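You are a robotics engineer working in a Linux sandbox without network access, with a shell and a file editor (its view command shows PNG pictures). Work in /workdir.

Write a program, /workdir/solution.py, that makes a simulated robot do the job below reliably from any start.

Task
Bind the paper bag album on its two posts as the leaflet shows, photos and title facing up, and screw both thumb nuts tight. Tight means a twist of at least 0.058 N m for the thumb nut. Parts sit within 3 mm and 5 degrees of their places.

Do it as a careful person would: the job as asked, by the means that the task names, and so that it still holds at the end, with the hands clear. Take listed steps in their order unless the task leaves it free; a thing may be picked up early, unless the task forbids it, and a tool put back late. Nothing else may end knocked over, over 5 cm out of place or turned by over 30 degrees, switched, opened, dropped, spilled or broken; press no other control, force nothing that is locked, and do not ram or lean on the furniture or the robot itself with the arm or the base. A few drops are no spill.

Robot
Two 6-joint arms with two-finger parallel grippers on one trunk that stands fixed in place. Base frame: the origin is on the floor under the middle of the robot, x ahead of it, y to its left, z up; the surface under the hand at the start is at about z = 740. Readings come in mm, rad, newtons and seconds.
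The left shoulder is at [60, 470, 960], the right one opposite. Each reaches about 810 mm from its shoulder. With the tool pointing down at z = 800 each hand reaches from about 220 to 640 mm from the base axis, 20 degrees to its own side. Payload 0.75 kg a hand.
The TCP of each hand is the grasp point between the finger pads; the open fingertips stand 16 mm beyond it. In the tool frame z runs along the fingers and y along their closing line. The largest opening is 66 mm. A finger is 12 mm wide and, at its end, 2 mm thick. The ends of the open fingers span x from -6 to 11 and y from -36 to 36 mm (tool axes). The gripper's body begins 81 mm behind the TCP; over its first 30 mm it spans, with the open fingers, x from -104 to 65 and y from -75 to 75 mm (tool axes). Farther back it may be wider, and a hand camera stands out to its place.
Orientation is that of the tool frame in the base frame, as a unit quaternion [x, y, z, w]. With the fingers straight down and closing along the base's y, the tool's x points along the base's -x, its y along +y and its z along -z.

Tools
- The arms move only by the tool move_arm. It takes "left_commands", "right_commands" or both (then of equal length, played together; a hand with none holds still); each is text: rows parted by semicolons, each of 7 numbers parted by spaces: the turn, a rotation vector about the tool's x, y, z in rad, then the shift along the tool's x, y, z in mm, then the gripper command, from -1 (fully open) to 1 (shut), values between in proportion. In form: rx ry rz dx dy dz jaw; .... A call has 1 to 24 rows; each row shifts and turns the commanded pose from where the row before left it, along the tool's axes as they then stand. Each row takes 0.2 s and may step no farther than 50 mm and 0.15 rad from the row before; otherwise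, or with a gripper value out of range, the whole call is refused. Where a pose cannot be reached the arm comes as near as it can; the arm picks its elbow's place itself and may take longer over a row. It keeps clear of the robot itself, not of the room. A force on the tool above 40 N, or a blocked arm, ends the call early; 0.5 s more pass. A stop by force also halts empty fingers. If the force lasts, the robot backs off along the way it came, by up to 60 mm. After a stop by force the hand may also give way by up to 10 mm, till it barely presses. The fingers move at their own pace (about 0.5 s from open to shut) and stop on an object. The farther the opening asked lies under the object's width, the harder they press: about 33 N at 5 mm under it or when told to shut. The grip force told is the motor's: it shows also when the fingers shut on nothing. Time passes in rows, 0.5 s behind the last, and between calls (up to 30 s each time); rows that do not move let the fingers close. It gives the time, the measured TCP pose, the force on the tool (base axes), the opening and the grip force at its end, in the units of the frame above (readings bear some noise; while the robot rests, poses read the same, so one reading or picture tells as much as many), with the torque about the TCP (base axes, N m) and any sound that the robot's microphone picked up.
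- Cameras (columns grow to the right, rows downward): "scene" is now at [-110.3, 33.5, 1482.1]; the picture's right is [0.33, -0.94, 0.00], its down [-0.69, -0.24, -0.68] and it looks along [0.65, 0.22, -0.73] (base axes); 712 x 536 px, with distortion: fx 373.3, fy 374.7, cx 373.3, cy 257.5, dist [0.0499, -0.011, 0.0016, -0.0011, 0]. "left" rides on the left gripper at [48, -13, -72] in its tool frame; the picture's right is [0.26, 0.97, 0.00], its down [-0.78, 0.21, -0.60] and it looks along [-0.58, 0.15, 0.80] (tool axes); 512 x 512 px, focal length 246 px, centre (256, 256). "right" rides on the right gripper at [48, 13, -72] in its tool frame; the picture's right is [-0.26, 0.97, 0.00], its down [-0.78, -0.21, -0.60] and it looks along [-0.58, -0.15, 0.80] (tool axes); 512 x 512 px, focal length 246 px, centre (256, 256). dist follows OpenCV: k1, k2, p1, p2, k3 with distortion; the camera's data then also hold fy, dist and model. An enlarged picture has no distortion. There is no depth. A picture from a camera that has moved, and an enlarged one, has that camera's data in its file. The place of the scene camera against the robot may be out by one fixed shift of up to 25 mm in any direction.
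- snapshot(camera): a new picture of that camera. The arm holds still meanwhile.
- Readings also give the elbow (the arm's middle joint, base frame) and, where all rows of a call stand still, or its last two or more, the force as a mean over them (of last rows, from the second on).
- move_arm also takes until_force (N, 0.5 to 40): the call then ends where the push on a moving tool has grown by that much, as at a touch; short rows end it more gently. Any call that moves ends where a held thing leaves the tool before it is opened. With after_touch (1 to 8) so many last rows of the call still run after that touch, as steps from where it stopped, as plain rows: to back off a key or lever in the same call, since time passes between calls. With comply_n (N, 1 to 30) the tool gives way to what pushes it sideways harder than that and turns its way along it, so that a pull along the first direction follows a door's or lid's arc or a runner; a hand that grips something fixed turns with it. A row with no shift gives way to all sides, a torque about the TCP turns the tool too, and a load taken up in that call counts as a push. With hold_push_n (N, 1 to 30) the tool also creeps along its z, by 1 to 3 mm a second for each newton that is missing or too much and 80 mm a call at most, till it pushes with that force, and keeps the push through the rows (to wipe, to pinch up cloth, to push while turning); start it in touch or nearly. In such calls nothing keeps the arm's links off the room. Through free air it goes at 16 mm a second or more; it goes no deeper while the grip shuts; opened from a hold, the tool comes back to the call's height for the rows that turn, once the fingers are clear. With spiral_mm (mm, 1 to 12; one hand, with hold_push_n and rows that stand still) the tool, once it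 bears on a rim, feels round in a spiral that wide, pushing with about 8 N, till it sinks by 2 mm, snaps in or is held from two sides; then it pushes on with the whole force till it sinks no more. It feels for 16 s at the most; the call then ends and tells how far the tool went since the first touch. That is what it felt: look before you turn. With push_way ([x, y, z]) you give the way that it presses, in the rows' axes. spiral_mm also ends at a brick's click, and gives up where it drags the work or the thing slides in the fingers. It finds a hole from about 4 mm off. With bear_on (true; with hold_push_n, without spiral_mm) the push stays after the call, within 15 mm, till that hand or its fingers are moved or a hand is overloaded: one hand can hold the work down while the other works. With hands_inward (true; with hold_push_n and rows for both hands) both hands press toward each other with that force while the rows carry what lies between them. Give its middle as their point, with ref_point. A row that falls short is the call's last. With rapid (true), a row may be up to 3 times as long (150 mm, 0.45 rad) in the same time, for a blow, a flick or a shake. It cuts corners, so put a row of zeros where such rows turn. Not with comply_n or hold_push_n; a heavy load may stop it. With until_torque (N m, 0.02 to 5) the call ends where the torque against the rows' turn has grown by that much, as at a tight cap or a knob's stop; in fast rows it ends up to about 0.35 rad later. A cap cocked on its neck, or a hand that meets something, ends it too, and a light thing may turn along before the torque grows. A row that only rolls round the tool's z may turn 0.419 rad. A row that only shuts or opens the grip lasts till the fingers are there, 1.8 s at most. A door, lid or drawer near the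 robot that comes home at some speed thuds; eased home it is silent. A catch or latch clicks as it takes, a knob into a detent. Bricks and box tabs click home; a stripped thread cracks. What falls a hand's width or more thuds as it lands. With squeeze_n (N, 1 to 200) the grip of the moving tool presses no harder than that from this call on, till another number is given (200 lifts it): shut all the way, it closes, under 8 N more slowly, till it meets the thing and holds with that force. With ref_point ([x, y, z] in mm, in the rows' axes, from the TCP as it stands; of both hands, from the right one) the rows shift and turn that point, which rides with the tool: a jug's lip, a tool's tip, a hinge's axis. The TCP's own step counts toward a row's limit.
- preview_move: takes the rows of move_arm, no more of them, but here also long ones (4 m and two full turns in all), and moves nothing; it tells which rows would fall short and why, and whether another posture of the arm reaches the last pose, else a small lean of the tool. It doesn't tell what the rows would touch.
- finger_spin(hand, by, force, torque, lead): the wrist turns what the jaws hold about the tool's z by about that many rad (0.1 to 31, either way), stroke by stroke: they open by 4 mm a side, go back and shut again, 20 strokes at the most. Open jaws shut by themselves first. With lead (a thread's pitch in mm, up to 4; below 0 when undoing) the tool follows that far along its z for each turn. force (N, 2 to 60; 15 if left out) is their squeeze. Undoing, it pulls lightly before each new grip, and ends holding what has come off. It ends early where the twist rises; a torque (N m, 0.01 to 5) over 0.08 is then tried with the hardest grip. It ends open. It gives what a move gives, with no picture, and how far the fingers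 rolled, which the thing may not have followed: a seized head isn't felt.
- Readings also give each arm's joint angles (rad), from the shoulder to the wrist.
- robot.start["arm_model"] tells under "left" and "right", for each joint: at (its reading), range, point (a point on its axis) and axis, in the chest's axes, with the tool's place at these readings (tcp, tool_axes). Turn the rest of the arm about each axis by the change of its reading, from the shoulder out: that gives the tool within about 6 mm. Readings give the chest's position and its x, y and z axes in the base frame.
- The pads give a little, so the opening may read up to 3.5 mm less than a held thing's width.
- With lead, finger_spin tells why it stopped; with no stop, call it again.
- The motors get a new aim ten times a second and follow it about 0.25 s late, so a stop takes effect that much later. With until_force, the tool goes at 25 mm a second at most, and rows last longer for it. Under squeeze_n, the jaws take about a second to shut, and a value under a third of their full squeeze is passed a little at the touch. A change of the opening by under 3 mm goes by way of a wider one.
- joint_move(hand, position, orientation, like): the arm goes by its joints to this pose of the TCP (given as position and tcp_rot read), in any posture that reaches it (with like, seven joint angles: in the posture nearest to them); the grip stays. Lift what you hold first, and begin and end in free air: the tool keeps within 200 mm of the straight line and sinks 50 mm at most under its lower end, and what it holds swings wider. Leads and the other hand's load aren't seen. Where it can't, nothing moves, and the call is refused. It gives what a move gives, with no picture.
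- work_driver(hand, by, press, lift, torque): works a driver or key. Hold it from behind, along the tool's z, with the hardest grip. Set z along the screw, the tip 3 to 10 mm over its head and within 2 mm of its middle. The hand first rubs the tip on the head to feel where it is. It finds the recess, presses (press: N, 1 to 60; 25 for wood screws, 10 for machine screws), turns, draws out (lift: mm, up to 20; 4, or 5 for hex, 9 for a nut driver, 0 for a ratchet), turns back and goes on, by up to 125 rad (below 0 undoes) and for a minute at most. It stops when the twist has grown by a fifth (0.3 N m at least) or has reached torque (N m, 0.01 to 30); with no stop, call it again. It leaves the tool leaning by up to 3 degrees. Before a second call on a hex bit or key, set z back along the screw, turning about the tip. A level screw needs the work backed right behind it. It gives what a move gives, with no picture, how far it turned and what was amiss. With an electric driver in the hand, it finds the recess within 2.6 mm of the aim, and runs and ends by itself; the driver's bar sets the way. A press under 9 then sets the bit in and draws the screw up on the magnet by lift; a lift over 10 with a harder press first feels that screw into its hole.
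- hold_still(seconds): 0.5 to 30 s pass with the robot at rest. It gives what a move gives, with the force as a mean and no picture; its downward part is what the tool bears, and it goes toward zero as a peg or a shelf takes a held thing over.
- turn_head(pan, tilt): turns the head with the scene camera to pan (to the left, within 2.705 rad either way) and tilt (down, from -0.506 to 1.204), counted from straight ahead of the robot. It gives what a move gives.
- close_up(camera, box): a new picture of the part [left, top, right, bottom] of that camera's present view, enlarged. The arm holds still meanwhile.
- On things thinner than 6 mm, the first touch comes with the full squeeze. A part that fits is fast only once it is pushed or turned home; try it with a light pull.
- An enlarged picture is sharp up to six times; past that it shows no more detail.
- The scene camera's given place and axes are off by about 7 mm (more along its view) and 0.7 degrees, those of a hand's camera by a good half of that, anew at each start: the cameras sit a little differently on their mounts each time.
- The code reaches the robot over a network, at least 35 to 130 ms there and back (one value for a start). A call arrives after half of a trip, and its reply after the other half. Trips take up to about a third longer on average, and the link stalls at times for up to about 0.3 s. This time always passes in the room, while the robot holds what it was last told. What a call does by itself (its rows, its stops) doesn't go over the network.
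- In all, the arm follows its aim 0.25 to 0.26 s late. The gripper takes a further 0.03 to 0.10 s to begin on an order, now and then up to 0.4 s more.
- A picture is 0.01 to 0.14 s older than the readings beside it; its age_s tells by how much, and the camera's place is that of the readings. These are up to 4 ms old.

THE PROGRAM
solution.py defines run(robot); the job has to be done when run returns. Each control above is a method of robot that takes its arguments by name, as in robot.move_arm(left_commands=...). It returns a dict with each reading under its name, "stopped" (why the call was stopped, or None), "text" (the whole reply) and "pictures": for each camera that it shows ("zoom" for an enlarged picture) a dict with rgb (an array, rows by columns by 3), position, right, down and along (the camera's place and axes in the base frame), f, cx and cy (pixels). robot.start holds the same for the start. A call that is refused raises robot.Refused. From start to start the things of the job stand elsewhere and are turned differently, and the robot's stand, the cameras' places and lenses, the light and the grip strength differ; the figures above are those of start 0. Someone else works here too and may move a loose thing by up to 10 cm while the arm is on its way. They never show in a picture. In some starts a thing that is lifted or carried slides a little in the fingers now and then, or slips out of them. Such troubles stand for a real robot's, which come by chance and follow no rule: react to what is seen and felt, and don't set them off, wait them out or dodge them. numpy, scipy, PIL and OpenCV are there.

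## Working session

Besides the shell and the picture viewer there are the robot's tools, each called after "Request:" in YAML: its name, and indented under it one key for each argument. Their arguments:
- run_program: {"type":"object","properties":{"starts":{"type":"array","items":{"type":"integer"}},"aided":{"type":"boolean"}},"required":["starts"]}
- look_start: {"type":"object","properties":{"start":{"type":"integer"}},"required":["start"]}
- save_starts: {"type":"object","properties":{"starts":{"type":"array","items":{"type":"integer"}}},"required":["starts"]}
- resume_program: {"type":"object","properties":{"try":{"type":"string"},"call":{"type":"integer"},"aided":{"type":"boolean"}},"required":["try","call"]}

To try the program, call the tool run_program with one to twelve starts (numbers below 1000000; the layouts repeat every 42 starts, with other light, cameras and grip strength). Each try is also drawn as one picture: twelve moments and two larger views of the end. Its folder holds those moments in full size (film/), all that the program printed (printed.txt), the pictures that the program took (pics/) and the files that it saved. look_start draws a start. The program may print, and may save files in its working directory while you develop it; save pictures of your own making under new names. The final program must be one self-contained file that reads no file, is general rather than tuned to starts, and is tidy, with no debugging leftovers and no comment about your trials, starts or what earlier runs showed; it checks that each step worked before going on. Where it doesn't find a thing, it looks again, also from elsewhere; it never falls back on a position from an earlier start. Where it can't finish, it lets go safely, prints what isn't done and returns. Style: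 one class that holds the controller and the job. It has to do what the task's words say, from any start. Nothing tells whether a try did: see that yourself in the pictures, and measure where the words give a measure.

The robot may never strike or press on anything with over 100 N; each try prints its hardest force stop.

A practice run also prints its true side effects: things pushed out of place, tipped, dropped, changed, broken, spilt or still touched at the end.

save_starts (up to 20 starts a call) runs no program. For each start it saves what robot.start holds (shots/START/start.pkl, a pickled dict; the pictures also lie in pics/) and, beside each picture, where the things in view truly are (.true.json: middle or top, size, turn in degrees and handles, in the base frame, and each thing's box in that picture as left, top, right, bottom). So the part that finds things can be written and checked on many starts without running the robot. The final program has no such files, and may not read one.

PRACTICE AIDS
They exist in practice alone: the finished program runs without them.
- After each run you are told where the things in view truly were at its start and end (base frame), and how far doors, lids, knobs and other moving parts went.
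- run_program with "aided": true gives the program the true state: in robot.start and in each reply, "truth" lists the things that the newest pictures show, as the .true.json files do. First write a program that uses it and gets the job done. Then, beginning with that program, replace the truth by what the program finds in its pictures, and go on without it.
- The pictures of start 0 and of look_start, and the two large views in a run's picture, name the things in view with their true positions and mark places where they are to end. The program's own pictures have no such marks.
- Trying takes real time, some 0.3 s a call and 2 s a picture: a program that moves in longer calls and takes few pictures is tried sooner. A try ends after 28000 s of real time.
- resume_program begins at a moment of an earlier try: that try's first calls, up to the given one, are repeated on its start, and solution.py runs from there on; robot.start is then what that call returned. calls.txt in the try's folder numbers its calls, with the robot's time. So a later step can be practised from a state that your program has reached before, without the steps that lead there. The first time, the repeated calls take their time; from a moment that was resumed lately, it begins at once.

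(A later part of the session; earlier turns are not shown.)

```bash
cd /workdir; cat src/30_plan* src/45_survey*
```

```text
# A finger's outline: its z, its two ends along x, and its inner and outer face beyond the pad.
FINGER = np.array([[16, 0, 7, 0, 2], [8, -3, 9, 0, 6], [0, -6, 11, 0, 10], [-10, -10, 12, 1, 15],
                   [-22, -15, 14, 2, 21], [-34, -20, 16, 3, 26], [-46, -26, 23, 4, 29],
                   [-57, -31, 28, 5, 29], [-76, -24, 18, 6, 29]], float)
# The rest of the hand as boxes in the tool's frame: rail, camera, motor, bracket and wrist.
BODY = np.array([[-22, 17, -75, 75, -108, -78], [39, 65, -23, 23, -97, -73], [-40, 12, -23, 23, -136, -88],
                 [-116, -40, -22, 22, -142, -97], [-24, 24, -26, 26, -200, -136]], float)
# Half sizes of the boxes, from the floor up, round the mount of an arm.
MOUNT = ((100, 100, 900), (62, 62, 1005))
PARKED = np.array([-0.05, -0.15, 1.6, 0.0, 1.5, 0.0])
#FUNC
def box(middle, half, yaw=0.0):
    return np.r_[middle, half, yaw]


def block(x, y, top):
    """An upright box that stands on the floor."""
    return box([np.mean(x), np.mean(y), top / 2], [np.ptp(x) / 2, np.ptp(y) / 2, top / 2])


def distances(points, boxes):
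    """The distance from each point to the nearest box, right up to 80 mm; negative inside."""
    points = np.asarray(points, np.float32)
    least = np.full(points.shape[:-1], 1e3, np.float32)
    boxes, flat = np.array(boxes, np.float32).reshape(-1, 7), points.reshape(-1, 3)
    span = np.where(boxes[:, 6:] == 0, boxes[:, 3:6], norm(boxes[:, 3:6])[:, None]) + 80
    near = ((boxes[:, :3] + span > flat.min(0, initial=1e4)) & (boxes[:, :3] - span < flat.max(0, initial=-1e4))).all(1)
    for x, y, z, half_x, half_y, half_z, yaw in boxes[near]:
        dx, dy, cos, sin = points[..., 0] - x, points[..., 1] - y, np.cos(yaw), np.sin(yaw)
        a, b = abs(cos * dx + sin * dy) - half_x, abs(cos * dy - sin * dx) - half_y
        c = abs(points[..., 2] - z) - half_z
        outside = np.sqrt(np.maximum(a, 0) ** 2 + np.maximum(b, 0) ** 2 + np.maximum(c, 0) ** 2)
        least = np.minimum(least, outside + np.minimum(np.maximum(np.maximum(a, b), c), 0))
    return least


def rim(thing):
    """Points along the upper edges of a box and down its corners."""
    x, y, z, half_x, half_y, half_z, _ = thing
    points = lattice(*[np.linspace(-half, half, int(half / 7) + 2) for half in (half_x, half_y)], -18 * np.arange(5))
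    sides = (abs(points[:, :2]) > [half_x - 1, half_y - 1]).sum(1)
    return points[sides + (points[:, 2] == 0) > 1] + [x, y, z + half_z]


def boxes_of(ranges):
    ranges = np.reshape(ranges, (-1, 3, 2))
    return np.c_[ranges.mean(2), np.ptp(ranges, axis=2) / 2, np.zeros(len(ranges))]


def frame(along, closing):
    """Tool axes from the way the fingers point and the line on which they close."""
    along = unit(np.asarray(along, float))
    across = unit(np.cross(closing, along))
    return np.stack([across, np.cross(along, across), along + 0 * across], -1)
class Part:
    # ------------------------------------------------------------ free ways

    @staticmethod
    def finger_points(opening):
        side = [[x, opening / 2 + y, z] for z, *ends in FINGER for x in ends[:2] for y in ends[2:]]
        return np.array([side, np.array(side) * [1, -1, 1]])

    def hand_points(self, arm, opening):
        """Points on the hand and its load in the tool's frame, each with the room it needs."""
        fingers = self.finger_points(opening).reshape(-1, 3)
        body = [lattice(*[np.linspace(low, high, int((high - low) / 32) + 2) for low, high in part.reshape(3, 2)])
                for part in BODY]
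        load = np.zeros((0, 3)) if arm.held is None else arm.held.middle + corners(arm.held.kind) @ arm.held.axes.T
        points = np.vstack([fingers, *body, load])
        room = self.caution * np.clip(-0.05 * points[:, 2], 0, 6)
        room[len(points) - len(load):] = 0
        return points, room

    def obstacles(self, without=()):
        boxes = {**self.things, **{name: bounds(thing) for name, thing in self.loose.items()}}
        return [value for name, value in boxes.items() if name not in without]

    def other(self, arm):
        return self.right if arm is self.left else self.left

    def shoulder(self, arm):
        return (arm.shoulder - arm.state[ORIGIN]) @ about(Z, arm.state[YAW])

    def arm_spheres(self, arm, q):
        """Middles and radii of spheres round an arm's links."""
        elbow, wrist, _, _ = self.links(arm, q)
        middles = [elbow + share * (self.shoulder(arm) - elbow) for share in (0.5, 0.25, 0)]
        middles += [elbow + share * (wrist - elbow) for share in np.linspace(0.15, 1, 7)]
        return np.stack(middles, -2), np.array([55] * 3 + [45] * 7)

    def room_to_mate(self, mate, q, points):
        """How far these points are from the other arm, its hand and its load."""
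        middles, radii = self.arm_spheres(mate, q)
        room = distances(points, np.c_[middles, np.outer(radii, [0.8] * 3), 0 * radii])
        tcp, axes = self.pose(mate, q)
        points = (points - tcp) @ axes
        if mate.held is not None:
            load = box([0, -50, 0], [50, 58, 0]) if mate.held.kind == 'sheet' else box([0, 0, 0], [55, 0, 0])
            room = np.minimum(room, distances((points - mate.held.middle) @ mate.held.axes, load))
        return np.minimum(room, distances(points, boxes_of([*BODY, [-30, 28, -62, 62, -80, -30], [-18, 16, -55, 55, -30, 16]])))

    def clearance(self, arm, q, opening=None, without=(), mate_at=None):
        """The room that the arm has to spare at each of these postures; very low beyond its joints' ends."""
        q, mate = np.atleast_2d(q), self.other(arm)
        spare = np.full(len(q), -1e3)
        valid = ((q > JOINT_LOW) & (q < JOINT_HIGH)).all(1)
        if not valid.any():
            return spare
        opening = (1 - arm.jaw) * OPENING / 2 if opening is None else opening
        hand, room = self.hand_points(arm, opening)
        tcp, axes = self.pose(arm, q[valid])
        hand = tcp[:, None] + hand @ axes.transpose(0, 2, 1)
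        middles, radii = self.arm_spheres(arm, q[valid])
        points, room = np.concatenate([hand, middles], 1), np.r_[room, radii]
        mounts = [box(self.shoulder(each) * [1, 1, 0], half) for each in self.arms for half in MOUNT]
        free = [distances(points, self.obstacles(without)) - room, distances(hand, mounts) - 10,
                self.room_to_mate(mate, self.joints(mate) if mate_at is None else mate_at, points) - room - 20]
        if arm.held is not None:
            free += [norm(hand - middles[:, i, None]) - 60 for i in range(3)]
        rims = np.vstack([np.zeros(3)] + [rim(thing) for name, thing in self.things.items()
                                          if name not in without and thing[3:5].max() < 80 and thing[2] + thing[5] > 800])
        rims = rims[((rims > hand.min((0, 1)) - 30) & (rims < hand.max((0, 1)) + 30)).all(1)]
        roots = [[-24, 20, *np.sort([side * (opening / 2 + 4), side * (opening / 2 + 27)]), -76, -40] for side in (-1, 1)]
        free.append(distances((rims - tcp[:, None]) @ axes, boxes_of([*BODY, *roots])) - 3 * self.caution)
        spare[valid] = np.hstack(free).min(1)
        return spare

    @staticmethod
    def between(*postures):
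        return np.vstack([np.linspace(a, b, int(abs(b - a).max() / 0.03) + 2)[1:]
                          for a, b in zip(postures, postures[1:])])

    def route(self, arm, goal):
        """Joint readings along a free way to this posture, or None."""
        ends = np.clip([self.joints(arm), goal], JOINT_LOW + 0.002, JOINT_HIGH - 0.002)
        spare, places = self.clearance(arm, ends), self.pose(arm, ends)[0]
        slack = np.minimum(spare - 1, 0.6 * spare)

        def advance(a, b):
            """The postures from a toward b, as far as they are free."""
            path = self.between(a, b)
            needed = np.minimum(slack + 0.12 * norm(self.pose(arm, path)[0][:, None] - places), 15).min(1)
            free = np.cumprod(self.clearance(arm, path) > needed)
            return path[:free.sum()], free.all()

        chance, scale = self.chance, np.array([1, 1, 1, 0.4, 0.4, 0.3])
        trees, order = [[[ends[0]]], [[ends[1]]]], None
        for attempt in range(1000):
            side = attempt % 2
            tcp, axes = self.pose(arm, trees[side][chance.integers(len(trees[side]))][-1])
            if attempt == 0:
                target = ends[0]
            elif attempt % 8 in (3, 4):
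                target = trees[side][-1][-1] - 0.4 * chance.random() * np.eye(6)[1]
            elif attempt % 4 < 2 or attempt < 8:
                target = self.solve(arm, tcp + 70 * Z * chance.random() - 60 * axes[:, 2] * chance.random()
                                    + chance.normal(0, min(attempt, 30), 3), axes)
            else:
                target = ends[0] + chance.random() * (ends[1] - ends[0]) + chance.normal(-0.3 * np.eye(6)[1], 0.2 / scale)
            reached = []
            for tree in (trees[side], trees[1 - side]):
                branch = min(tree, key=lambda way: norm((way[-1] - target) * scale))
                path, whole = advance(branch[-1], target)
                if len(path) < 3 and not whole:
                    break
                target = target if whole else path[-2]
                tree.append(branch + [target])
                reached.append(whole)
            if reached[1:] == [True]:
                order = trees[0][-1] + trees[1][-1][-2::-1]
                break
        if order is None:
            return None
        short = [0]
        while short[-1] < len(order) - 1:
            short.append(next((i for i in range(len(order) - 1, short[-1] + 1, -1)
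                               if advance(order[short[-1]], order[i])[1]), short[-1] + 1))
        return self.between(*[order[i] for i in short])

    def travel(self, arm, goal, pace=1.0):
        """Goes to a posture by a free way."""
        path = self.route(arm, goal)
        if path is None:
            raise Trouble('no free way for the %s arm' % arm.name)
        if not self.follow(arm, path, pace):
            raise Trouble('the %s arm was stopped on its way' % arm.name)

    def park(self, arm):
        if abs(self.joints(arm) - PARKED).max() > 0.08:
            self.travel(arm, PARKED)

    def unhidden(self, arm, pixels, opening):
        """Which pixels of a hand's picture are neither off its edge nor on its fingers."""
        mask = np.zeros((512, 512), np.uint8)
        camera = changed(arm.camera, p=arm.camera.p + arm.state[SEAT])
        for finger in self.finger_points(opening):
            cv2.fillConvexPoly(mask, cv2.convexHull(np.round(project(camera, finger[:-4])).astype(np.int32)), 1)
        mask[[0, -1]] = mask[:, [0, -1]] = 1
        room = cv2.distanceTransform(1 - mask, cv2.DIST_L2, 3)
        u, v = np.moveaxis(np.clip(pixels, 0, 511).astype(int), -1, 0)
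        return room[v, u]

    def viewpoint(self, arm, points, distance, toward=Z, leeway=0.6, without=()):
        """A posture from which the hand's camera sees these points, from about the given side."""
        points = np.asarray(points, float)
        middle, chance, count = points.mean(0), self.chance, 6000
        side = unit(toward + chance.normal(0, leeway / 2, (count, 3)) * chance.random((count, 1)))
        span = distance * chance.uniform(0.95, 1.4, count)
        sight = unit(rays(arm.camera, chance.uniform([150, 60], [362, 360], (count, 2))))
        axes = frame(-side, chance.normal(size=(count, 3))) @ frame(sight, Y).transpose(0, 2, 1)
        eye = middle + side * span[:, None]
        q = self.solve(arm, eye - axes @ (arm.camera.p + arm.state[SEAT]), axes)
        local = (points - eye[:, None]) @ axes @ arm.camera.R
        room = self.unhidden(arm, local[..., :2] / np.maximum(local[..., 2:], 1) * arm.camera.f + arm.camera.c,
                             (1 - arm.jaw) * OPENING / 2).min(1)
        cost = (4 * norm(side - toward) / leeway + 3 * span / distance - np.minimum(room, 40) / 20
                + 0.4 * norm((q - self.joints(arm)) * [1, 1, 1, 0.5, 0.5, 0.5]))
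        good = np.nonzero((room > 12) & ((q > JOINT_LOW + 0.1) & (q < JOINT_HIGH - 0.1)).all(1))[0]
        good = good[np.argsort(cost[good])][:300]
        lines = points[:, None] + np.linspace(0.08, 1, 30)[:, None] * (eye[good, None, None] - points[:, None])
        open_view = distances(lines, self.obstacles(without)) > 0
        good = good[open_view.all((1, 2)) & (self.clearance(arm, q[good]) > 15)]
        return q[good[0]] if len(good) else None

    def calibrate(self, arm):
        """Looks at the mat from a few sides, to learn how the arm truly stands."""
        spot = np.array([-70, 150, MAT] if arm is self.left else [-60, -115, MAT])
        seated, fixes = False, 0
        for x, y, distance, aside in ((0, 0, 260, 0), (-0.5, 0, 180, 0), (0, 0.5, 180, 0), (0, 0.3, 320, 80),
                                      (-0.4, 0.4, 240, 60), (0.2, 0, 200, 110), (-0.3, 0, 330, 30)):
            posture = self.viewpoint(arm, [spot + aside * arm.side * Y], distance if fixes else max(distance, 260),
                                     unit(np.array([x, -y * arm.side, 1])), 0.7)
            if posture is not None:
                self.travel(arm, posture)
                seated = seated or self.fix_fingers(arm)
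                fixes += self.look(arm).fixed
            if seated and fixes >= 3:
                return
        if not fixes:
            raise Trouble('the %s camera did not see the mat' % arm.name)
# The pages in the order of the leaflet, each with its red and blue against its green, beyond the mat's.
PAGES = {'red': (1.13, -0.34), 'green': (-0.28, -0.8), 'yellow': (0.27, -1.5), 'blue': (-0.37, 0.33)}
# Places that the nest, the rack or the board's edge may hide from the scene camera.
HIDDEN = ((145, 10), (165, 160), (150, -140), (110, 350), (-60, 370), (40, -130), (30, -330), (-150, -250), (-170, 60))
#FUNC
def tint_of(view):
    """For each pixel, the logs of its red and blue over its green, beyond those of the mat."""
    logs = np.log(cv2.GaussianBlur(view.rgb.astype(np.float32), (0, 0), 1.0) + 8)
    return (logs[..., [0, 2]] - logs[..., 1:2] - view.mat_tint).astype(np.float32)


def disc(diameter):
    return cv2.getStructuringElement(cv2.MORPH_ELLIPSE, (int(diameter) | 1,) * 2)


def lying_height(axis):
    """How high a nut's middle is over what it rests on."""
    return max(radius * norm(axis[:2]) - z * axis[2] for z, radius in NUT_SHAPE)
class Part:
    # ------------------------------------------------------ finding the things

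    def scene(self, points):
        """An enlarged picture of the scene camera that shows these points."""
        pixels, size = project(self.head, points), self.head.rgb.shape[1::-1]
        window = np.clip(np.r_[pixels.min(0) - 4, pixels.max(0) + 4], 0, [*size, *size]).round().astype(int)
        view = self.view_of(self.call('close_up', camera='scene', box=window.tolist())['pictures']['zoom'])
        return changed(self.head, rgb=view.rgb, f=view.f, c=view.c, edges=None)

    def find_board(self):
        """Finds the board, and the scene camera's place over it."""
        for pan in (None, 0.0, 0.35, -0.35):
            if pan is not None:
                self.call('turn_head', pan=pan, tilt=0.8)
            self.head = told = self.view_of(self.call('snapshot', camera='scene')['pictures']['scene'])
            wide = shrunk(self.scene(lattice([200, 750], [-480, 600], [MAT])), 2.5)
            shift, _ = self.slide_camera(wide, -lattice(np.arange(330, 620, 4), np.arange(-300, 350, 4), [0]))
            self.head = changed(told, p=told.p + shift)
            found = self.locate(self.scene(lattice([-205, 205], [-115, 155], [MAT])), 0.035, 35)
            if found is not None and self.count_squares(found):
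                self.head = changed(told, p=found.p, R=found.R, mat_tint=found.mat_tint)
                return (told.p - found.p - shift) * [0.5, 0.5, 0]
        raise Trouble('the board was not found')

    def order_of_slots(self):
        """The rack's slots in the order in which their sheets are bound."""
        view = self.scene(lattice([-130, 130], [RACK - 60, RACK + 60], [760, 890]))
        patches = np.array([lattice([x - 4], RACK + np.arange(15, 46, 5), np.arange(850, 871, 5)) for x in SLOTS[:4]])
        seen = np.median(cv2.remap(tint_of(view), project(view, patches).astype(np.float32), None, cv2.INTER_LINEAR), 1)
        order = [int(norm(seen - tint).argmin()) for tint in PAGES.values()]
        if len(set(order)) < 4:
            raise Trouble('the four pages were not told apart')
        return order + [4]

    def brass(self, view):
        """The pixels at the middles of the brass blobs that are about as large as a nut, glare and all."""
        tint, grain = tint_of(view), self.grain(view)
        mask = (tint[..., 1] + 1.3 * tint[..., 0] < -0.25) & (tint[..., 1] < -0.5) & (tint[..., 0] > 0.05)
        middles = []
        for blobs in (mask, mask | (view.rgb[..., 1] > 235)):
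            blobs = cv2.morphologyEx(blobs.astype(np.uint8), cv2.MORPH_CLOSE, disc(2 / grain))
            for contour in cv2.findContours(blobs, cv2.RETR_EXTERNAL, cv2.CHAIN_APPROX_NONE)[0]:
                middle, sides, _ = cv2.minAreaRect(contour)
                sides = np.array(sides) * ((at_height(view, middle, MAT) - view.p) @ view.R[:, 2]) / view.f
                u, v, width, height = cv2.boundingRect(contour)
                if sides.min() > 4.5 and 11 < sides.max() < 38 and mask[v:v + height, u:u + width].any():
                    middles.append(middle)
        return np.reshape(middles, (-1, 2))

    @staticmethod
    def grain(view):
        """The size of a pixel on the mat, in the middle of the picture."""
        return min(norm(at_height(view, np.array(view.rgb.shape[1::-1]) / 2, MAT) - view.p), 1000) / view.f

    def floors(self, view, pixel, height):
        """The places on the album, the mat or the table where a thing so high may be if it shows at a pixel."""
        on_album, on_mat, on_table = [at_height(view, pixel, z + height) for z in (self.top, MAT, TABLE)]
        beyond_mat = [(abs(place[:2]) - BOARD).max() for place in (on_mat, on_table)]
        fits = [(abs(on_album[:2] - [40, 0]) < [62, 70]).all() and norm((self.posts - on_album)[:, :2]).min() > 11,
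                beyond_mat[0] < 3 and distances(on_mat, self.things['nest']) > 2, 3 < beyond_mat[1] < 90]
        return [place for place, fit in zip((on_album, on_mat, on_table), fits) if fit]

    def spot_nuts(self, view, ceiling):
        for pixel in self.brass(view):
            for place in self.floors(view, pixel, NUT[2]):
                if self.visible(view, place[None] + 6 * Z, [*self.loose, 'board'])[0]:
                    if place[2] < ceiling:
                        yield part('nut', place), 0.5
                    break

    def spot_strips(self, view):
        """Strips by their two holes: dark spots in white."""
        step, spots = 0.7, lattice(np.arange(-230, 231, 10), np.arange(-410, 431, 10), [MAT + 4])
        spots = spots[in_view(view, spots) & (norm(spots - view.p) < 2.5 * (view.p[2] - MAT))]
        if not len(spots):
            return
        corner, size = spots.min(0) - [10, 10, 0], np.ptp(spots, axis=0)[:2] / step + 30
        grey, tint = [flatten(view, image, corner, step * X, step * Y, size)
                      for image in (np.log(view.rgb.astype(np.float32).mean(-1) + 12), norm(tint_of(view)))]
        grey = cv2.GaussianBlur(grey, (0, 0), 1.0)
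        dark = cv2.GaussianBlur(np.minimum(cv2.morphologyEx(grey, cv2.MORPH_BLACKHAT, disc(10 / step)), 0.5), (0, 0), 2.5)
        pale = cv2.GaussianBlur((tint < 0.3).astype(np.float32), (0, 0), 5) > 0.6
        v, u = np.nonzero((dark >= cv2.dilate(dark, disc(8 / step))) & (dark > 0.12) & pale)
        points = corner + np.c_[u, v, 0 * u] * step
        points = points[self.visible(view, points + 10 * Z, [*self.loose, 'board'])]
        for i, j in zip(*np.nonzero(np.triu(abs(norm(points - points[:, None]) - 74) < 14))):
            pixels = project(view, points[[i, j]])
            middles = self.floors(view, pixels.mean(0), 4) + [at_height(view, pixels.mean(0), 772.0)]
            fits = []
            for middle in middles:
                ends = at_height(view, pixels, middle[2])
                along = ends[1] - ends[0]
                on_rails = abs(ends[:, 0].mean() - np.mean(RAILS)) < 15 and abs(along[0]) > 55 and middle[1] > RAIL_ENDS[0]
                if abs(norm(along) - SPAN) < 3 and (middle[2] == 772) == on_rails:
                    strip = part('strip', ends.mean(0) - 2 * Z, about(Z, np.arctan2(along[1], along[0])))
                    fits.append(self.see_loose(view, strip, 2, 0.03, [*self.loose, 'rail0', 'rail1']))
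            strip, fit, share = max(fits, key=lambda found: found[1], default=(None, 0, 0))
            if fit > 0.5 and share > 0.4 and self.is_white(view, strip):
                yield strip, fit * share

    def is_white(self, view, strip):
        """Whether a strip's face is evenly pale, and no darker than what lies beside it."""
        points = strip.middle + lattice(np.delete(np.arange(-49, 50, 7), [2, 12]), [-12, -4, 4, 12], [2]) @ strip.axes.T
        seen = self.visible(view, points, [*self.loose, 'rail0', 'rail1']).reshape(-1, 4)[:, 1:3].all(1)
        pixels = project(view, points).reshape(-1, 4, 2).astype(np.float32)
        grey = np.log(cv2.remap(view.rgb, pixels, None, cv2.INTER_LINEAR).mean(-1) + 12)[seen]
        tint = norm(cv2.remap(tint_of(view), pixels, None, cv2.INTER_LINEAR))[seen]
        good = (tint[:, 1:3] < 0.35).all(1) & (grey[:, 1:3].min(1) > grey[:, [0, 3]].min(1) + 0.04)
        return seen.sum() > 3 and good.mean() > 0.6

    def note_loose(self, view, ceiling=800):
        """Enters the loose strips and nuts that a picture shows; higher than the ceiling, brass may be print."""
        for thing, worth in [*self.spot_strips(view), *self.spot_nuts(view, ceiling)]:
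            thing.worth = worth
            same = [name for name, other in self.loose.items() if other.kind == thing.kind
                    and norm(other.middle - thing.middle) < 26
                    and (thing.kind == 'nut' or abs((other.middle - thing.middle) @ thing.axes[:, 1]) < 14)]
            if not same or self.loose[same[0]].worth < worth:
                self.loose[same[0] if same else '%s%d' % (thing.kind, next(self.numbers))] = thing

    def survey(self):
        """Finds the loose things anew with the scene camera."""
        for arm in self.arms:
            self.park(arm)
        inspected = [self.loose[name] for name in self.known('nut')]
        self.loose = {name: thing for name, thing in self.loose.items()
                      if not self.visible(self.head, thing.middle[None], [name])[0]}
        for y in (-250, 20, 290):
            self.note_loose(self.scene(lattice([-205, 205], [y - 135, y + 135], [745])))
        for name, thing in self.loose.items():
            if thing.kind == 'nut':
                self.loose[name] = next((nut for nut in inspected if norm(nut.middle - thing.middle) < 5), thing)

    @staticmethod
    def bore(view, nut):
        """How sharp a step the picture has round the hole in a nut's underside."""
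        mouths = nut.middle + lattice(*[np.linspace(-0.9, 0.9, 7)] * 2, [-NUT[2]]) @ nut.axes.T
        points = mouths[:, None, None] + [ring(0, 2.6 + out, nut.axes)[:, 0] for out in (-0.9, -0.3, 0.3, 0.9)]
        pixels = project(view, points).reshape(-1, 24, 2).astype(np.float32)
        grey = np.log(cv2.remap(view.rgb, pixels, None, cv2.INTER_LINEAR).mean(-1) + 12).reshape(-1, 4, 24)
        return abs(grey[:, 2] - grey[:, 1] - (grey[:, 3] - grey[:, 0]) / 3).mean(1).max()

    def see_nut(self, view, name):
        """How a nut lies, by its outline and its hole in a close picture; None if it isn't there."""
        pixels = self.brass(view)
        if not len(pixels):
            return None
        pixel = pixels[norm(pixels - project(view, self.loose[name].middle)).argmin()]
        coarse = shrunk(view, max(0.25 / self.grain(view), 1))

        def fitted(floor, tilt, heading):
            axes = about(Z, heading) @ about(Y, tilt)
            guess = part('nut', at_height(view, pixel, floor + lying_height(axes[:, 2])), axes)
            seen, fit = self.sightings(coarse, self.outline_of(coarse, guess), guess.middle, 4, 1)
            middle = at_height(coarse, seen[0], guess.middle[2]) if len(fit) else guess.middle
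            return changed(guess, middle=middle, floor=floor, lie=np.array([tilt, heading]),
                           facing=unit(view.p - middle) @ axes[:, 2],
                           worth=1 + fit.sum() * (1 if abs(np.sin(2 * tilt)) < 0.01 else 0.9))

        def best_of(nuts):
            return max(nuts, key=lambda found: found.worth, default=None)

        nuts = []
        for place in self.floors(view, pixel, NUT[2]):
            may_lean = distances(place, self.obstacles([name, 'table'] + ['board', 'nest', 'stack', *BRACKETS] * int(place[2] > MAT))) < 14
            tilts = np.radians([30, 50, 70, 90, 115, 145] if may_lean else [90])
            nuts += [fitted(place[2] - NUT[2], *lie) for lie in [(0, 0), (np.pi, 0), *lattice(tilts, np.arange(24) * np.pi / 12)]]
        best = best_of(nuts)
        if best is None or best.worth < (1.4 if best.floor > 800 else 1.27):
            return None
        if abs(best.facing) > 0.55:
            open_end = self.bore(view, best_of(found for found in nuts if found.facing < -0.3) or best) > 0.2
            best = best_of(found for found in nuts if (found.facing < 0) == open_end)
        if abs(np.sin(best.lie[0])) > 0.01:
            tilts = [0] if abs(np.cos(best.lie[0])) < 0.01 else np.arange(-2, 3) * 0.08
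            best = best_of(fitted(best.floor, *lie) for lie in best.lie + lattice(tilts, np.arange(-3, 4) * 0.05))
        return best

    def look_at(self, points, distance, without=(), toward=Z):
        """Sets a hand's camera before these points; gives its arm and its picture, or None twice."""
        for arm in sorted(self.arms, key=lambda arm: norm(np.mean(points, 0) + arm.state[ORIGIN] - arm.shoulder)):
            self.park(self.other(arm))
            posture = self.viewpoint(arm, points, distance, toward, 0.8, without)
            if posture is not None:
                self.travel(arm, posture)
                return arm, self.look(arm)
        return None, None

    def inspect(self, name):
        """Looks at a nut from close by, and at one of its ends, to learn how it lies; forgets it if it isn't there."""
        toward = unit(Z - 0.3 * X)
        for attempt in range(3):
            arm, _ = self.look_at([self.loose[name].middle + 7 * Z], 130 + 30 * attempt, [name, 'board'], toward)
            if arm is not None:
                nut = self.see_nut(self.zoom(arm, [self.loose[name].middle], 34), name)
                if nut is None:
                    break
                self.loose[name], end = nut, nut.axes[:, 2] * [1, 1, 0]
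                if abs(nut.facing) > 0.55:
                    break
                toward = unit(Z + 1.3 * end * (-1) ** (attempt + ((self.shoulder(arm) - nut.middle) @ end < 0)))
        if self.loose[name].worth < 1:
            del self.loose[name]

    def known(self, kind):
        """The names of the loose strips, or of the nuts that have been inspected."""
        return [name for name, thing in self.loose.items() if thing.kind == kind and (kind == 'strip' or thing.worth > 1)]

    def search(self, kind, needed):
        """Looks for strips or nuts till so many are known: with the scene camera, then wherever that can't see."""
        self.survey()
        for spot in [None, *[[x, y, MAT + 8] for x, y in HIDDEN], [40, 0, self.top + 8]]:
            if spot is not None:
                arm, view = self.look_at([spot], 230, self.loose)
                if arm is not None:
                    self.note_loose(view, spot[2] + 20 if kind == 'nut' else 800)
            for name, thing in list(self.loose.items()):
                if kind == thing.kind == 'nut' and thing.worth < 1:
                    self.inspect(name)
            if len(self.known(kind)) >= needed:
                return
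```

```bash
cd /workdir; cat src/50_grip* src/60_hold* src/70_sheets*
```

```text
# Half sizes. A strip's and a nut's own frame lies in its middle, z up, a strip's x along it.
STRIP, NUT = np.array([55.0, 8.0, 2.0]), np.array([9.0, 9.0, 6.5])
#FUNC
def part(kind, middle, axes=np.eye(3)):
    return SimpleNamespace(kind=kind, middle=np.array(middle, float), axes=axes)


def bounds(thing):
    """An upright box round a strip or a nut."""
    if thing.kind == 'nut':
        return box(thing.middle, [9, 9, 9 - 2.5 * thing.axes[2, 2] ** 8])
    return box(thing.middle, STRIP + 55 * abs(thing.axes[2, 0]) * Z, np.arctan2(thing.axes[1, 0], thing.axes[0, 0]))
class Part:
    # -------------------------------------------------------- choosing a grip

    def grips(self, kind, shut):
        """Ways to hold a strip or a nut: its middle and axes in the tool's frame, how awkward each is,
        and how much more so for setting it on the posts, when the camera has to see it well.

        The thing may lie askew between the open fingers; it turns straight as they shut.
        """
        pad = np.array([3.5, 0, 16])
        if kind == 'strip':
            tilt, skew, along = lattice(np.radians([-48, -40, -32, -24, -16, -8, 0, 8, 16, 24, 30, 35, 39]),
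                                        np.arange(-3, 4) * 0.3, np.arange(-48, 49, 8)).T
            askew = skew * (not shut)
            axes = about(Y, -tilt) @ about(X, np.pi) @ about(Z, askew)
            up = axes[..., 2]
            middle = pad - (3.5 * abs(up[:, :1]) - 2) * up - along[:, None] * axes[..., 0]
            awkward = abs(tilt) * 2 + abs(skew) * 12 + (along / 30) ** 2
            seen = np.all([in_view(arm.camera, holes(part(kind, middle, axes)), 22) for arm in self.arms], (0, 2))
            blind = np.where(seen & (tilt > -0.45) & (abs(along) < 41), abs(tilt - 0.35) * 5, np.inf)
            opening = 23 + 8 * abs(askew) + 18 * askew ** 2
        else:
            tilts = np.r_[-54, -51, -45, -40, -35, -30:-8:3, -5, 0, 10, 20, 25, 30, 36, 39]
            tilts = np.r_[tilts, (tilts + 360) % 360 - 180, -110, -90, -70, 70, 90, 110]
            tilt, skew, aside = lattice(np.radians(tilts), np.arange(-2, 3) * 0.19, [-2.5, 0, 2.5]).T
            askew = skew * (not shut)
            axes = about(Y, -tilt) @ about(X, np.pi + askew)
            middle = pad - np.outer(3.5 - 23 * askew ** 2, Z) + np.outer(aside, X)
            awkward = abs(tilt) + abs(skew) * 20 + abs(aside)
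            blind = np.where((abs(tilt - 0.45) < 0.3) & (skew == 0), abs(tilt - 0.55) * 9, np.inf)
            opening = np.full(len(tilt), 25.0)
        return SimpleNamespace(middle=middle, axes=axes, awkward=awkward, blind=blind, skew=skew, opening=opening)

    def reach_cost(self, arm, tcp, axes, opening, without=()):
        """How awkward these tool poses are, with the way down to them; infinite where they can't be had."""
        shape, tcp, axes = tcp.shape[:-1], tcp.reshape(-1, 3), axes.reshape(-1, 3, 3)
        low, high = self.solve(arm, tcp + 1.5 * Z, axes), self.solve(arm, tcp + 35 * Z, axes)
        margin = np.minimum(np.minimum(low, high) - JOINT_LOW, JOINT_HIGH - np.maximum(low, high))
        cost = (np.maximum(1 - margin / [0.3, 0.3, 0.6, 0.4, 0.3, 0.4], 0) ** 2).sum(1) * 8
        good = np.nonzero((margin > [0.1, 0.02, 0.1, 0.1, 0.1, 0.1]).all(1))[0]
        for q, room in ((low, 0), (high, 3)):
            good = good[self.clearance(arm, q[good], opening, without, mate_at=PARKED) > room]
        return np.where(np.isin(np.arange(len(cost)), good), cost, np.inf).reshape(shape)

    def ways_to_hold(self, thing, grips, without):
        """For each arm and grip, the cost of holding a thing that lies so, and the best of its like poses."""
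        first, count = thing.axes, 2 if thing.kind == 'strip' else 36
        if thing.kind == 'nut' and abs(first[2, 2]) < 0.97:
            first, count = frame(first[:, 2], np.cross(Z, first[:, 2])), 2
        alike = first @ about(Z, np.arange(count) * 2 * np.pi / count)
        tool = alike @ grips.axes.transpose(0, 2, 1)[:, None]
        tcp = thing.middle - apply(tool, grips.middle[:, None])
        cost = np.full((2, *tcp.shape[:2]), np.inf)
        for opening in np.unique(grips.opening):
            some = grips.opening == opening
            cost[:, some] = [self.reach_cost(arm, tcp[some], tool[some], opening, without) for arm in self.arms]
        return cost.min(-1), alike[cost.argmin(-1)]

    def resting_places(self, thing, name=None):
        """Poses on the free mat in which a loose thing may be put down to be gripped anew."""
        others = self.obstacles(['board', 'table', name])
        spots = lattice(np.arange(-130, 131, 20), np.arange(-130, 311, 20), [MAT + 2])
        room = distances(spots, others)
        chosen = []
        for spot in spots[np.argsort(-room)][:(room > 30).sum()]:
            if all(norm(spot - other) > 75 for other in chosen):
                chosen.append(spot)
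        for x, y, _ in chosen[:7]:
            if thing.kind == 'nut':
                yield part('nut', [x, y, MAT + NUT[2]], about(X, np.pi * (thing.axes[2, 2] < -0.9)))
            for yaw in np.arange(8) * np.pi / 8:
                line = [x, y, MAT + STRIP[2]] + np.linspace(-55, 55, 13)[:, None] * about(Z, yaw)[:, 0]
                if thing.kind == 'nut':
                    yield part('nut', [x, y, MAT + NUT[0]], about(Z, 2 * yaw) @ about(Y, np.pi / 2))
                elif distances(line, others).min() > 20 and (abs(line[:, :2]) < BOARD).all():
                    yield part('strip', line[6], about(Z, yaw))

    def plan_carry(self, name, goal, halts, direct=True):
        """The first leg of the best way to bring a loose thing to a goal pose, with halts to change the grip."""
        thing = self.loose[name]
        wide, shut = self.grips(thing.kind, False), self.grips(thing.kind, True)
        take, taken = self.ways_to_hold(thing, wide, [name])
        give, given = self.ways_to_hold(goal, shut, [name, 'post0', 'post1'])
        take = take + shut.awkward + 2 * max(self.misses - 1, 0) * self.chance.random(take.shape)
        give = give + shut.blind
        some, stops = np.arange(take.shape[1]), [(goal, give, given)]
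        total, which = take + give, np.zeros(take.shape, int)
        if halts and np.isfinite(take.min()) and (total.min() > 10 or not direct):
            some = np.unique([np.argsort(cost, axis=1)[:, :10] for cost in (take, give + shut.awkward)])
            if thing.kind == 'nut' and thing.axes[2, 2] < 0.9:
                some = np.union1d(some, np.nonzero(shut.skew == 0)[0])
            grips = SimpleNamespace(**{key: values[some] for key, values in vars(shut).items()})
            take, taken, stops = take[:, some], taken[:, some], [(goal, give[:, some], given[:, some])]
            stops += [(place, *self.ways_to_hold(place, grips, [name])) for place in self.resting_places(thing, name)]
            hold = np.array([cost for _, cost, _ in stops])
            rest = np.r_[0, np.full(len(stops) - 1, np.inf)][:, None, None]
            for _ in range(halts):
                rest[1:, 0, 0] = 7 + (hold[1:] + grips.awkward + (hold + rest).min(0)).min((1, 2))
            rest[0] = 0 if direct else np.inf
            total, which = take + (hold + rest).min(0), (hold + rest).argmin(0)
        side, grip = np.unravel_index(total.argmin(), total.shape)
        (place, _, placed), index = stops[which[side, grip]], some[grip]
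        return SimpleNamespace(cost=total.min(), name=name, arm=self.arms[side], final=place is goal,
                               opening=wide.opening[index], wide=part(thing.kind, wide.middle[index], wide.axes[index]),
                               shut=part(thing.kind, shut.middle[index], shut.axes[index]),
                               taken=changed(thing, axes=taken[side, grip]), placed=changed(place, axes=placed[side, grip]))
PAD = np.array([3.5, 0.0, 12.0])
# How far a held part may be from where it is thought to be: along its own axes, then about them.
SLACK = {'sheet': np.array([3, 3, 0.8, 0.025, 0.025, 0.1]), 'strip': np.array([4, 0.5, 0.8, 0.04, 0.07, 0.02])}
#FUNC
def tool_for(thing, held):
    """The tool's pose that gives a held thing this pose."""
    axes = thing.axes @ held.axes.T
    return thing.middle - axes @ held.middle, axes


def corners(kind):
    """Points on a part's outline, in its own frame."""
    if kind == 'sheet':
        return lattice(np.linspace(-58, 58, 7), np.linspace(-115, 11, 7), [-3, 3])
    return lattice(np.linspace(-55, 55, 8), [-8, 8], [-2]) if kind == 'strip' else lattice([-7, 7], [-7, 7], [-6, 6])
class Part:
    # ------------------------------------------------------------ held things

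    def carried(self, arm):
        """The pose of what the hand holds."""
        tcp, axes = self.pose(arm)
        return part(arm.held.kind, tcp + axes @ arm.held.middle, axes @ arm.held.axes)

    def attach(self, arm, thing):
        """Notes that the hand holds a thing that has this pose now."""
        tcp, axes = self.pose(arm)
        arm.held = part(thing.kind, (thing.middle - tcp) @ axes, axes.T @ thing.axes)

    def width(self, arm):
        return self.now[arm.name + '_grip_width']

    def grasp(self, arm, force):
        """Shuts the fingers and gives the width of what they hold."""
        arm.gripped = self.set_jaws(arm, 0, 1, squeeze_n=force)
        return arm.gripped

    def ungrasp(self, arm, width):
        arm.held = None
        self.set_jaws(arm, width, 1)

    def fix_load(self, arm, eye, reach=8):
        """Finds how the held sheet or strip lies in the fingers, by the camera of the given arm."""
        thing, (tcp, axes) = self.carried(arm), self.pose(arm)
        pivot, tries = tcp + axes @ PAD, [(reach, 1, 0), (22, 3, 0)]
        if thing.kind == 'sheet':
            tries[1:] = [(45, 3, swing) for swing in (0, 0.4, -0.4, 0.8, -0.8)]
        for reach, slack, swing in tries:
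            swung = about(thing.axes[:, 2], swing)
            guess = part(thing.kind, pivot + swung @ (thing.middle - pivot), swung @ thing.axes)
            seen, fit = self.see_holes(self.zoom(eye, holes(guess), reach + 5), guess, pivot, SLACK[thing.kind] * slack, reach)
            if fit > 0.34:
                return self.attach(arm, seen)
        raise Trouble('the holes of the held %s were not seen' % thing.kind)

    def can_give(self, arm, goal):
        """Whether the hand, as it holds its load, has room to bring it to a pose on the posts."""
        posture = self.solve(arm, *tool_for(goal, arm.held))
        return self.clearance(arm, posture, without=('post0', 'post1', 'stack'))[0] > -8

    def seat(self, kind, z, tilt=0.0):
        """The pose of a sheet or a strip with its holes round the posts."""
        along = self.posts[1] - self.posts[0]
        return part(kind, [*self.posts.mean(0)[:2], z], about(Z, np.arctan2(along[1], along[0])) @ about(X, -tilt))

    def align(self, arm, goal, **limits):
        return self.settle(arm, goal.middle, goal.axes @ arm.held.axes.T, arm.held.middle, **limits)

    def lower(self, arm, z):
        """Lowers the held part's middle to a height by the shoulder."""
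        return self.sink(arm, arm.held.middle, self.carried(arm).middle[2] - z)
#FUNC
class Part:
    # ------------------------------------------------------- pages and cover

    def plan_sheet(self, slot):
        """A sheet as it stands in the rack, and how the right hand holds it best: by its free corner."""
        arm, cover = self.right, slot == 4
        sheet = part('sheet', [SLOTS[slot], RACK, 770 if cover else 767], np.stack([Y, -Z, -X], 1))
        slant, side = lattice(np.radians(np.arange(45, 81, 2.5)), [1, -1]).T
        axes = frame(np.outer(np.sin(slant), Y) - np.outer(np.cos(slant), Z), np.outer(side, X))
        tcp = sheet.middle + [0, -45 if cover else -42, 103 if cover else 100] + 0 * axes[..., 2]
        grips = [part('sheet', (sheet.middle - p) @ R, R.T @ sheet.axes) for p, R in zip(tcp, axes)]
        seat = self.seat('sheet', TIPS - 4, 0.12)
        over, turned = map(np.array, zip(*[tool_for(seat, grip) for grip in grips]))
        costs = [self.reach_cost(arm, tcp, axes, 28, ['sheet%d' % slot]), self.reach_cost(arm, over, turned, 12, ['stack']),
                 self.reach_cost(arm, over - 40 * turned[..., 2], turned, 12)]
        cost = np.convolve(np.minimum(costs, 30).sum(0), [0.03, 0, 1, 0, 0.03], 'same') + 6 * abs(slant - 1.05) - side
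        return sheet, grips[cost.argmin()]

    def watch_posts(self):
        """Sets the left camera over the posts, measures them and tells what lies uppermost between them."""
        for distance, leeway in ((175, 0.3), (210, 0.8), (150, 0.6)):
            posture = self.viewpoint(self.left, self.posts, distance, unit(Z + 0.25 * Y), leeway, ('post0', 'post1'))
            if posture is not None:
                self.travel(self.left, posture)
                self.look(self.left)
                uppermost = self.fix_posts(self.left)
                if uppermost:
                    return uppermost
        raise Trouble('the posts were not seen')

    def fix_posts(self, eye):
        view = self.zoom(eye, self.posts, 14)
        posts, fit = self.see_posts(view, 4)
        if fit < 0.25:
            return None
        self.posts = posts
        beside = posts[:, None] + lattice([-14, -10, -7, 7, 10, 14], [-3, 0, 3], [self.top + 2 - TIPS])
        tints = cv2.remap(tint_of(view), project(view, beside).astype(np.float32), None, cv2.INTER_LINEAR)
        kinds = np.where(tints[..., 1] < -0.3, 'page', np.where(tints[..., 0] > 0.17, 'cover', 'strip'))
        near, far = [max(('page', 'cover', 'strip'), key=lambda kind: (each == kind).sum()) for each in kinds]
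        return near if near == far else 'askew'

    def draw_sheet(self, slot):
        """Takes a sheet out of the rack."""
        if 'sheet%d' % slot not in self.things:
            raise Trouble('a sheet was lost on its way')
        arm, (sheet, grip), self.drawn = self.right, self.plan_sheet(slot), slot
        tcp, axes = tool_for(sheet, grip)
        self.set_jaws(arm, 30, 1)
        self.travel(arm, self.solve(arm, tcp - 50 * axes[:, 2], axes))
        self.look(arm)
        self.glide(arm, tcp, axes, pace=0.5)
        self.settle(arm, tcp, axes, np.zeros(3), 1.2, (-2, 2), tries=2)
        if not 0.8 < self.grasp(arm, 200) < 11:
            raise Trouble('no sheet was gripped')
        del self.things['sheet%d' % slot]
        self.attach(arm, sheet)
        self.glide(arm, tcp + 30 * Z, axes, pace=0.3)
        self.glide(arm, tcp + (50 if slot == 4 else 140) * Z, axes, pace=0.7)

    def thread(self, arm, eye, tilt):
        """Brings the holes of the held part over the posts and onto them."""
        kind = arm.held.kind
        for attempt in range(5):
            goal = self.seat(kind, TIPS + 1, tilt)
            if not self.can_give(arm, goal):
                raise Trouble('the %s has slid too far in the fingers' % kind)
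            self.align(arm, goal, within=2.5, above=(5, 12), tries=3)
            self.fix_load(arm, eye)
            self.align(arm, goal, within=0.7, above=(2.5, 11))
            self.lower(arm, TIPS - 2)
            self.glide(arm, *tool_for(self.seat(kind, TIPS - 5, tilt), arm.held), pace=0.1, learn=False)
            self.fix_load(arm, eye)
            miss = holes(self.carried(arm)) - self.posts
            if (norm(miss[:, :2]) < 3.5).all() and (miss[:, 2] < 1).all():
                return
            self.glide(arm, *tool_for(self.seat(kind, TIPS + 8, tilt), arm.held), pace=0.2, learn=False)
        raise Trouble('the holes did not go onto the posts')

    def add_layer(self):
        self.top += 4
        self.things['stack'] = block(*ALBUM, self.top + 3)

    def return_sheet(self):
        """Stands the held sheet back in its slot."""
        arm = self.right
        tcp, axes = tool_for(self.plan_sheet(self.drawn)[0], arm.held)
        self.travel(arm, self.solve(arm, tcp + 45 * Z, axes))
        self.look(arm)
        self.settle(arm, tcp + 25 * Z, axes, np.zeros(3), 0.8, (-2, 5))
        self.glide(arm, tcp + 2 * Z, axes, pace=0.2)
        self.ungrasp(arm, 30)
        self.glide(arm, tcp - 50 * axes[:, 2], axes, pace=0.4)
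        self.things['sheet%d' % self.drawn] = standing(self.drawn)

    def bind_sheet(self, number, again):
        arm, slot, (kind, tilt) = self.right, self.slots[number], ('cover', 0.15) if number == 4 else ('page', 0.1)
        if (again or not number) and self.watch_posts() == kind:
            return self.add_layer()
        if arm.held is not None and not self.can_give(arm, self.seat('sheet', TIPS + 1, tilt)):
            self.return_sheet()
        if arm.held is None:
            self.draw_sheet(slot)
        tcp, axes = tool_for(self.seat('sheet', TIPS + 24, tilt), arm.held)
        self.travel(arm, self.solve(arm, tcp - 14 * Y, axes))
        self.look(self.left)
        self.fix_load(arm, self.left, 25)
        self.thread(arm, self.left, tilt)
        self.ungrasp(arm, 14)
        tcp, axes = self.pose(arm)
        self.glide(arm, tcp - 42 * axes[:, 2], axes, pace=0.4)
        if self.fix_posts(self.left) != kind:
            raise Trouble('the %s does not lie on the posts' % kind)
        self.add_layer()
```

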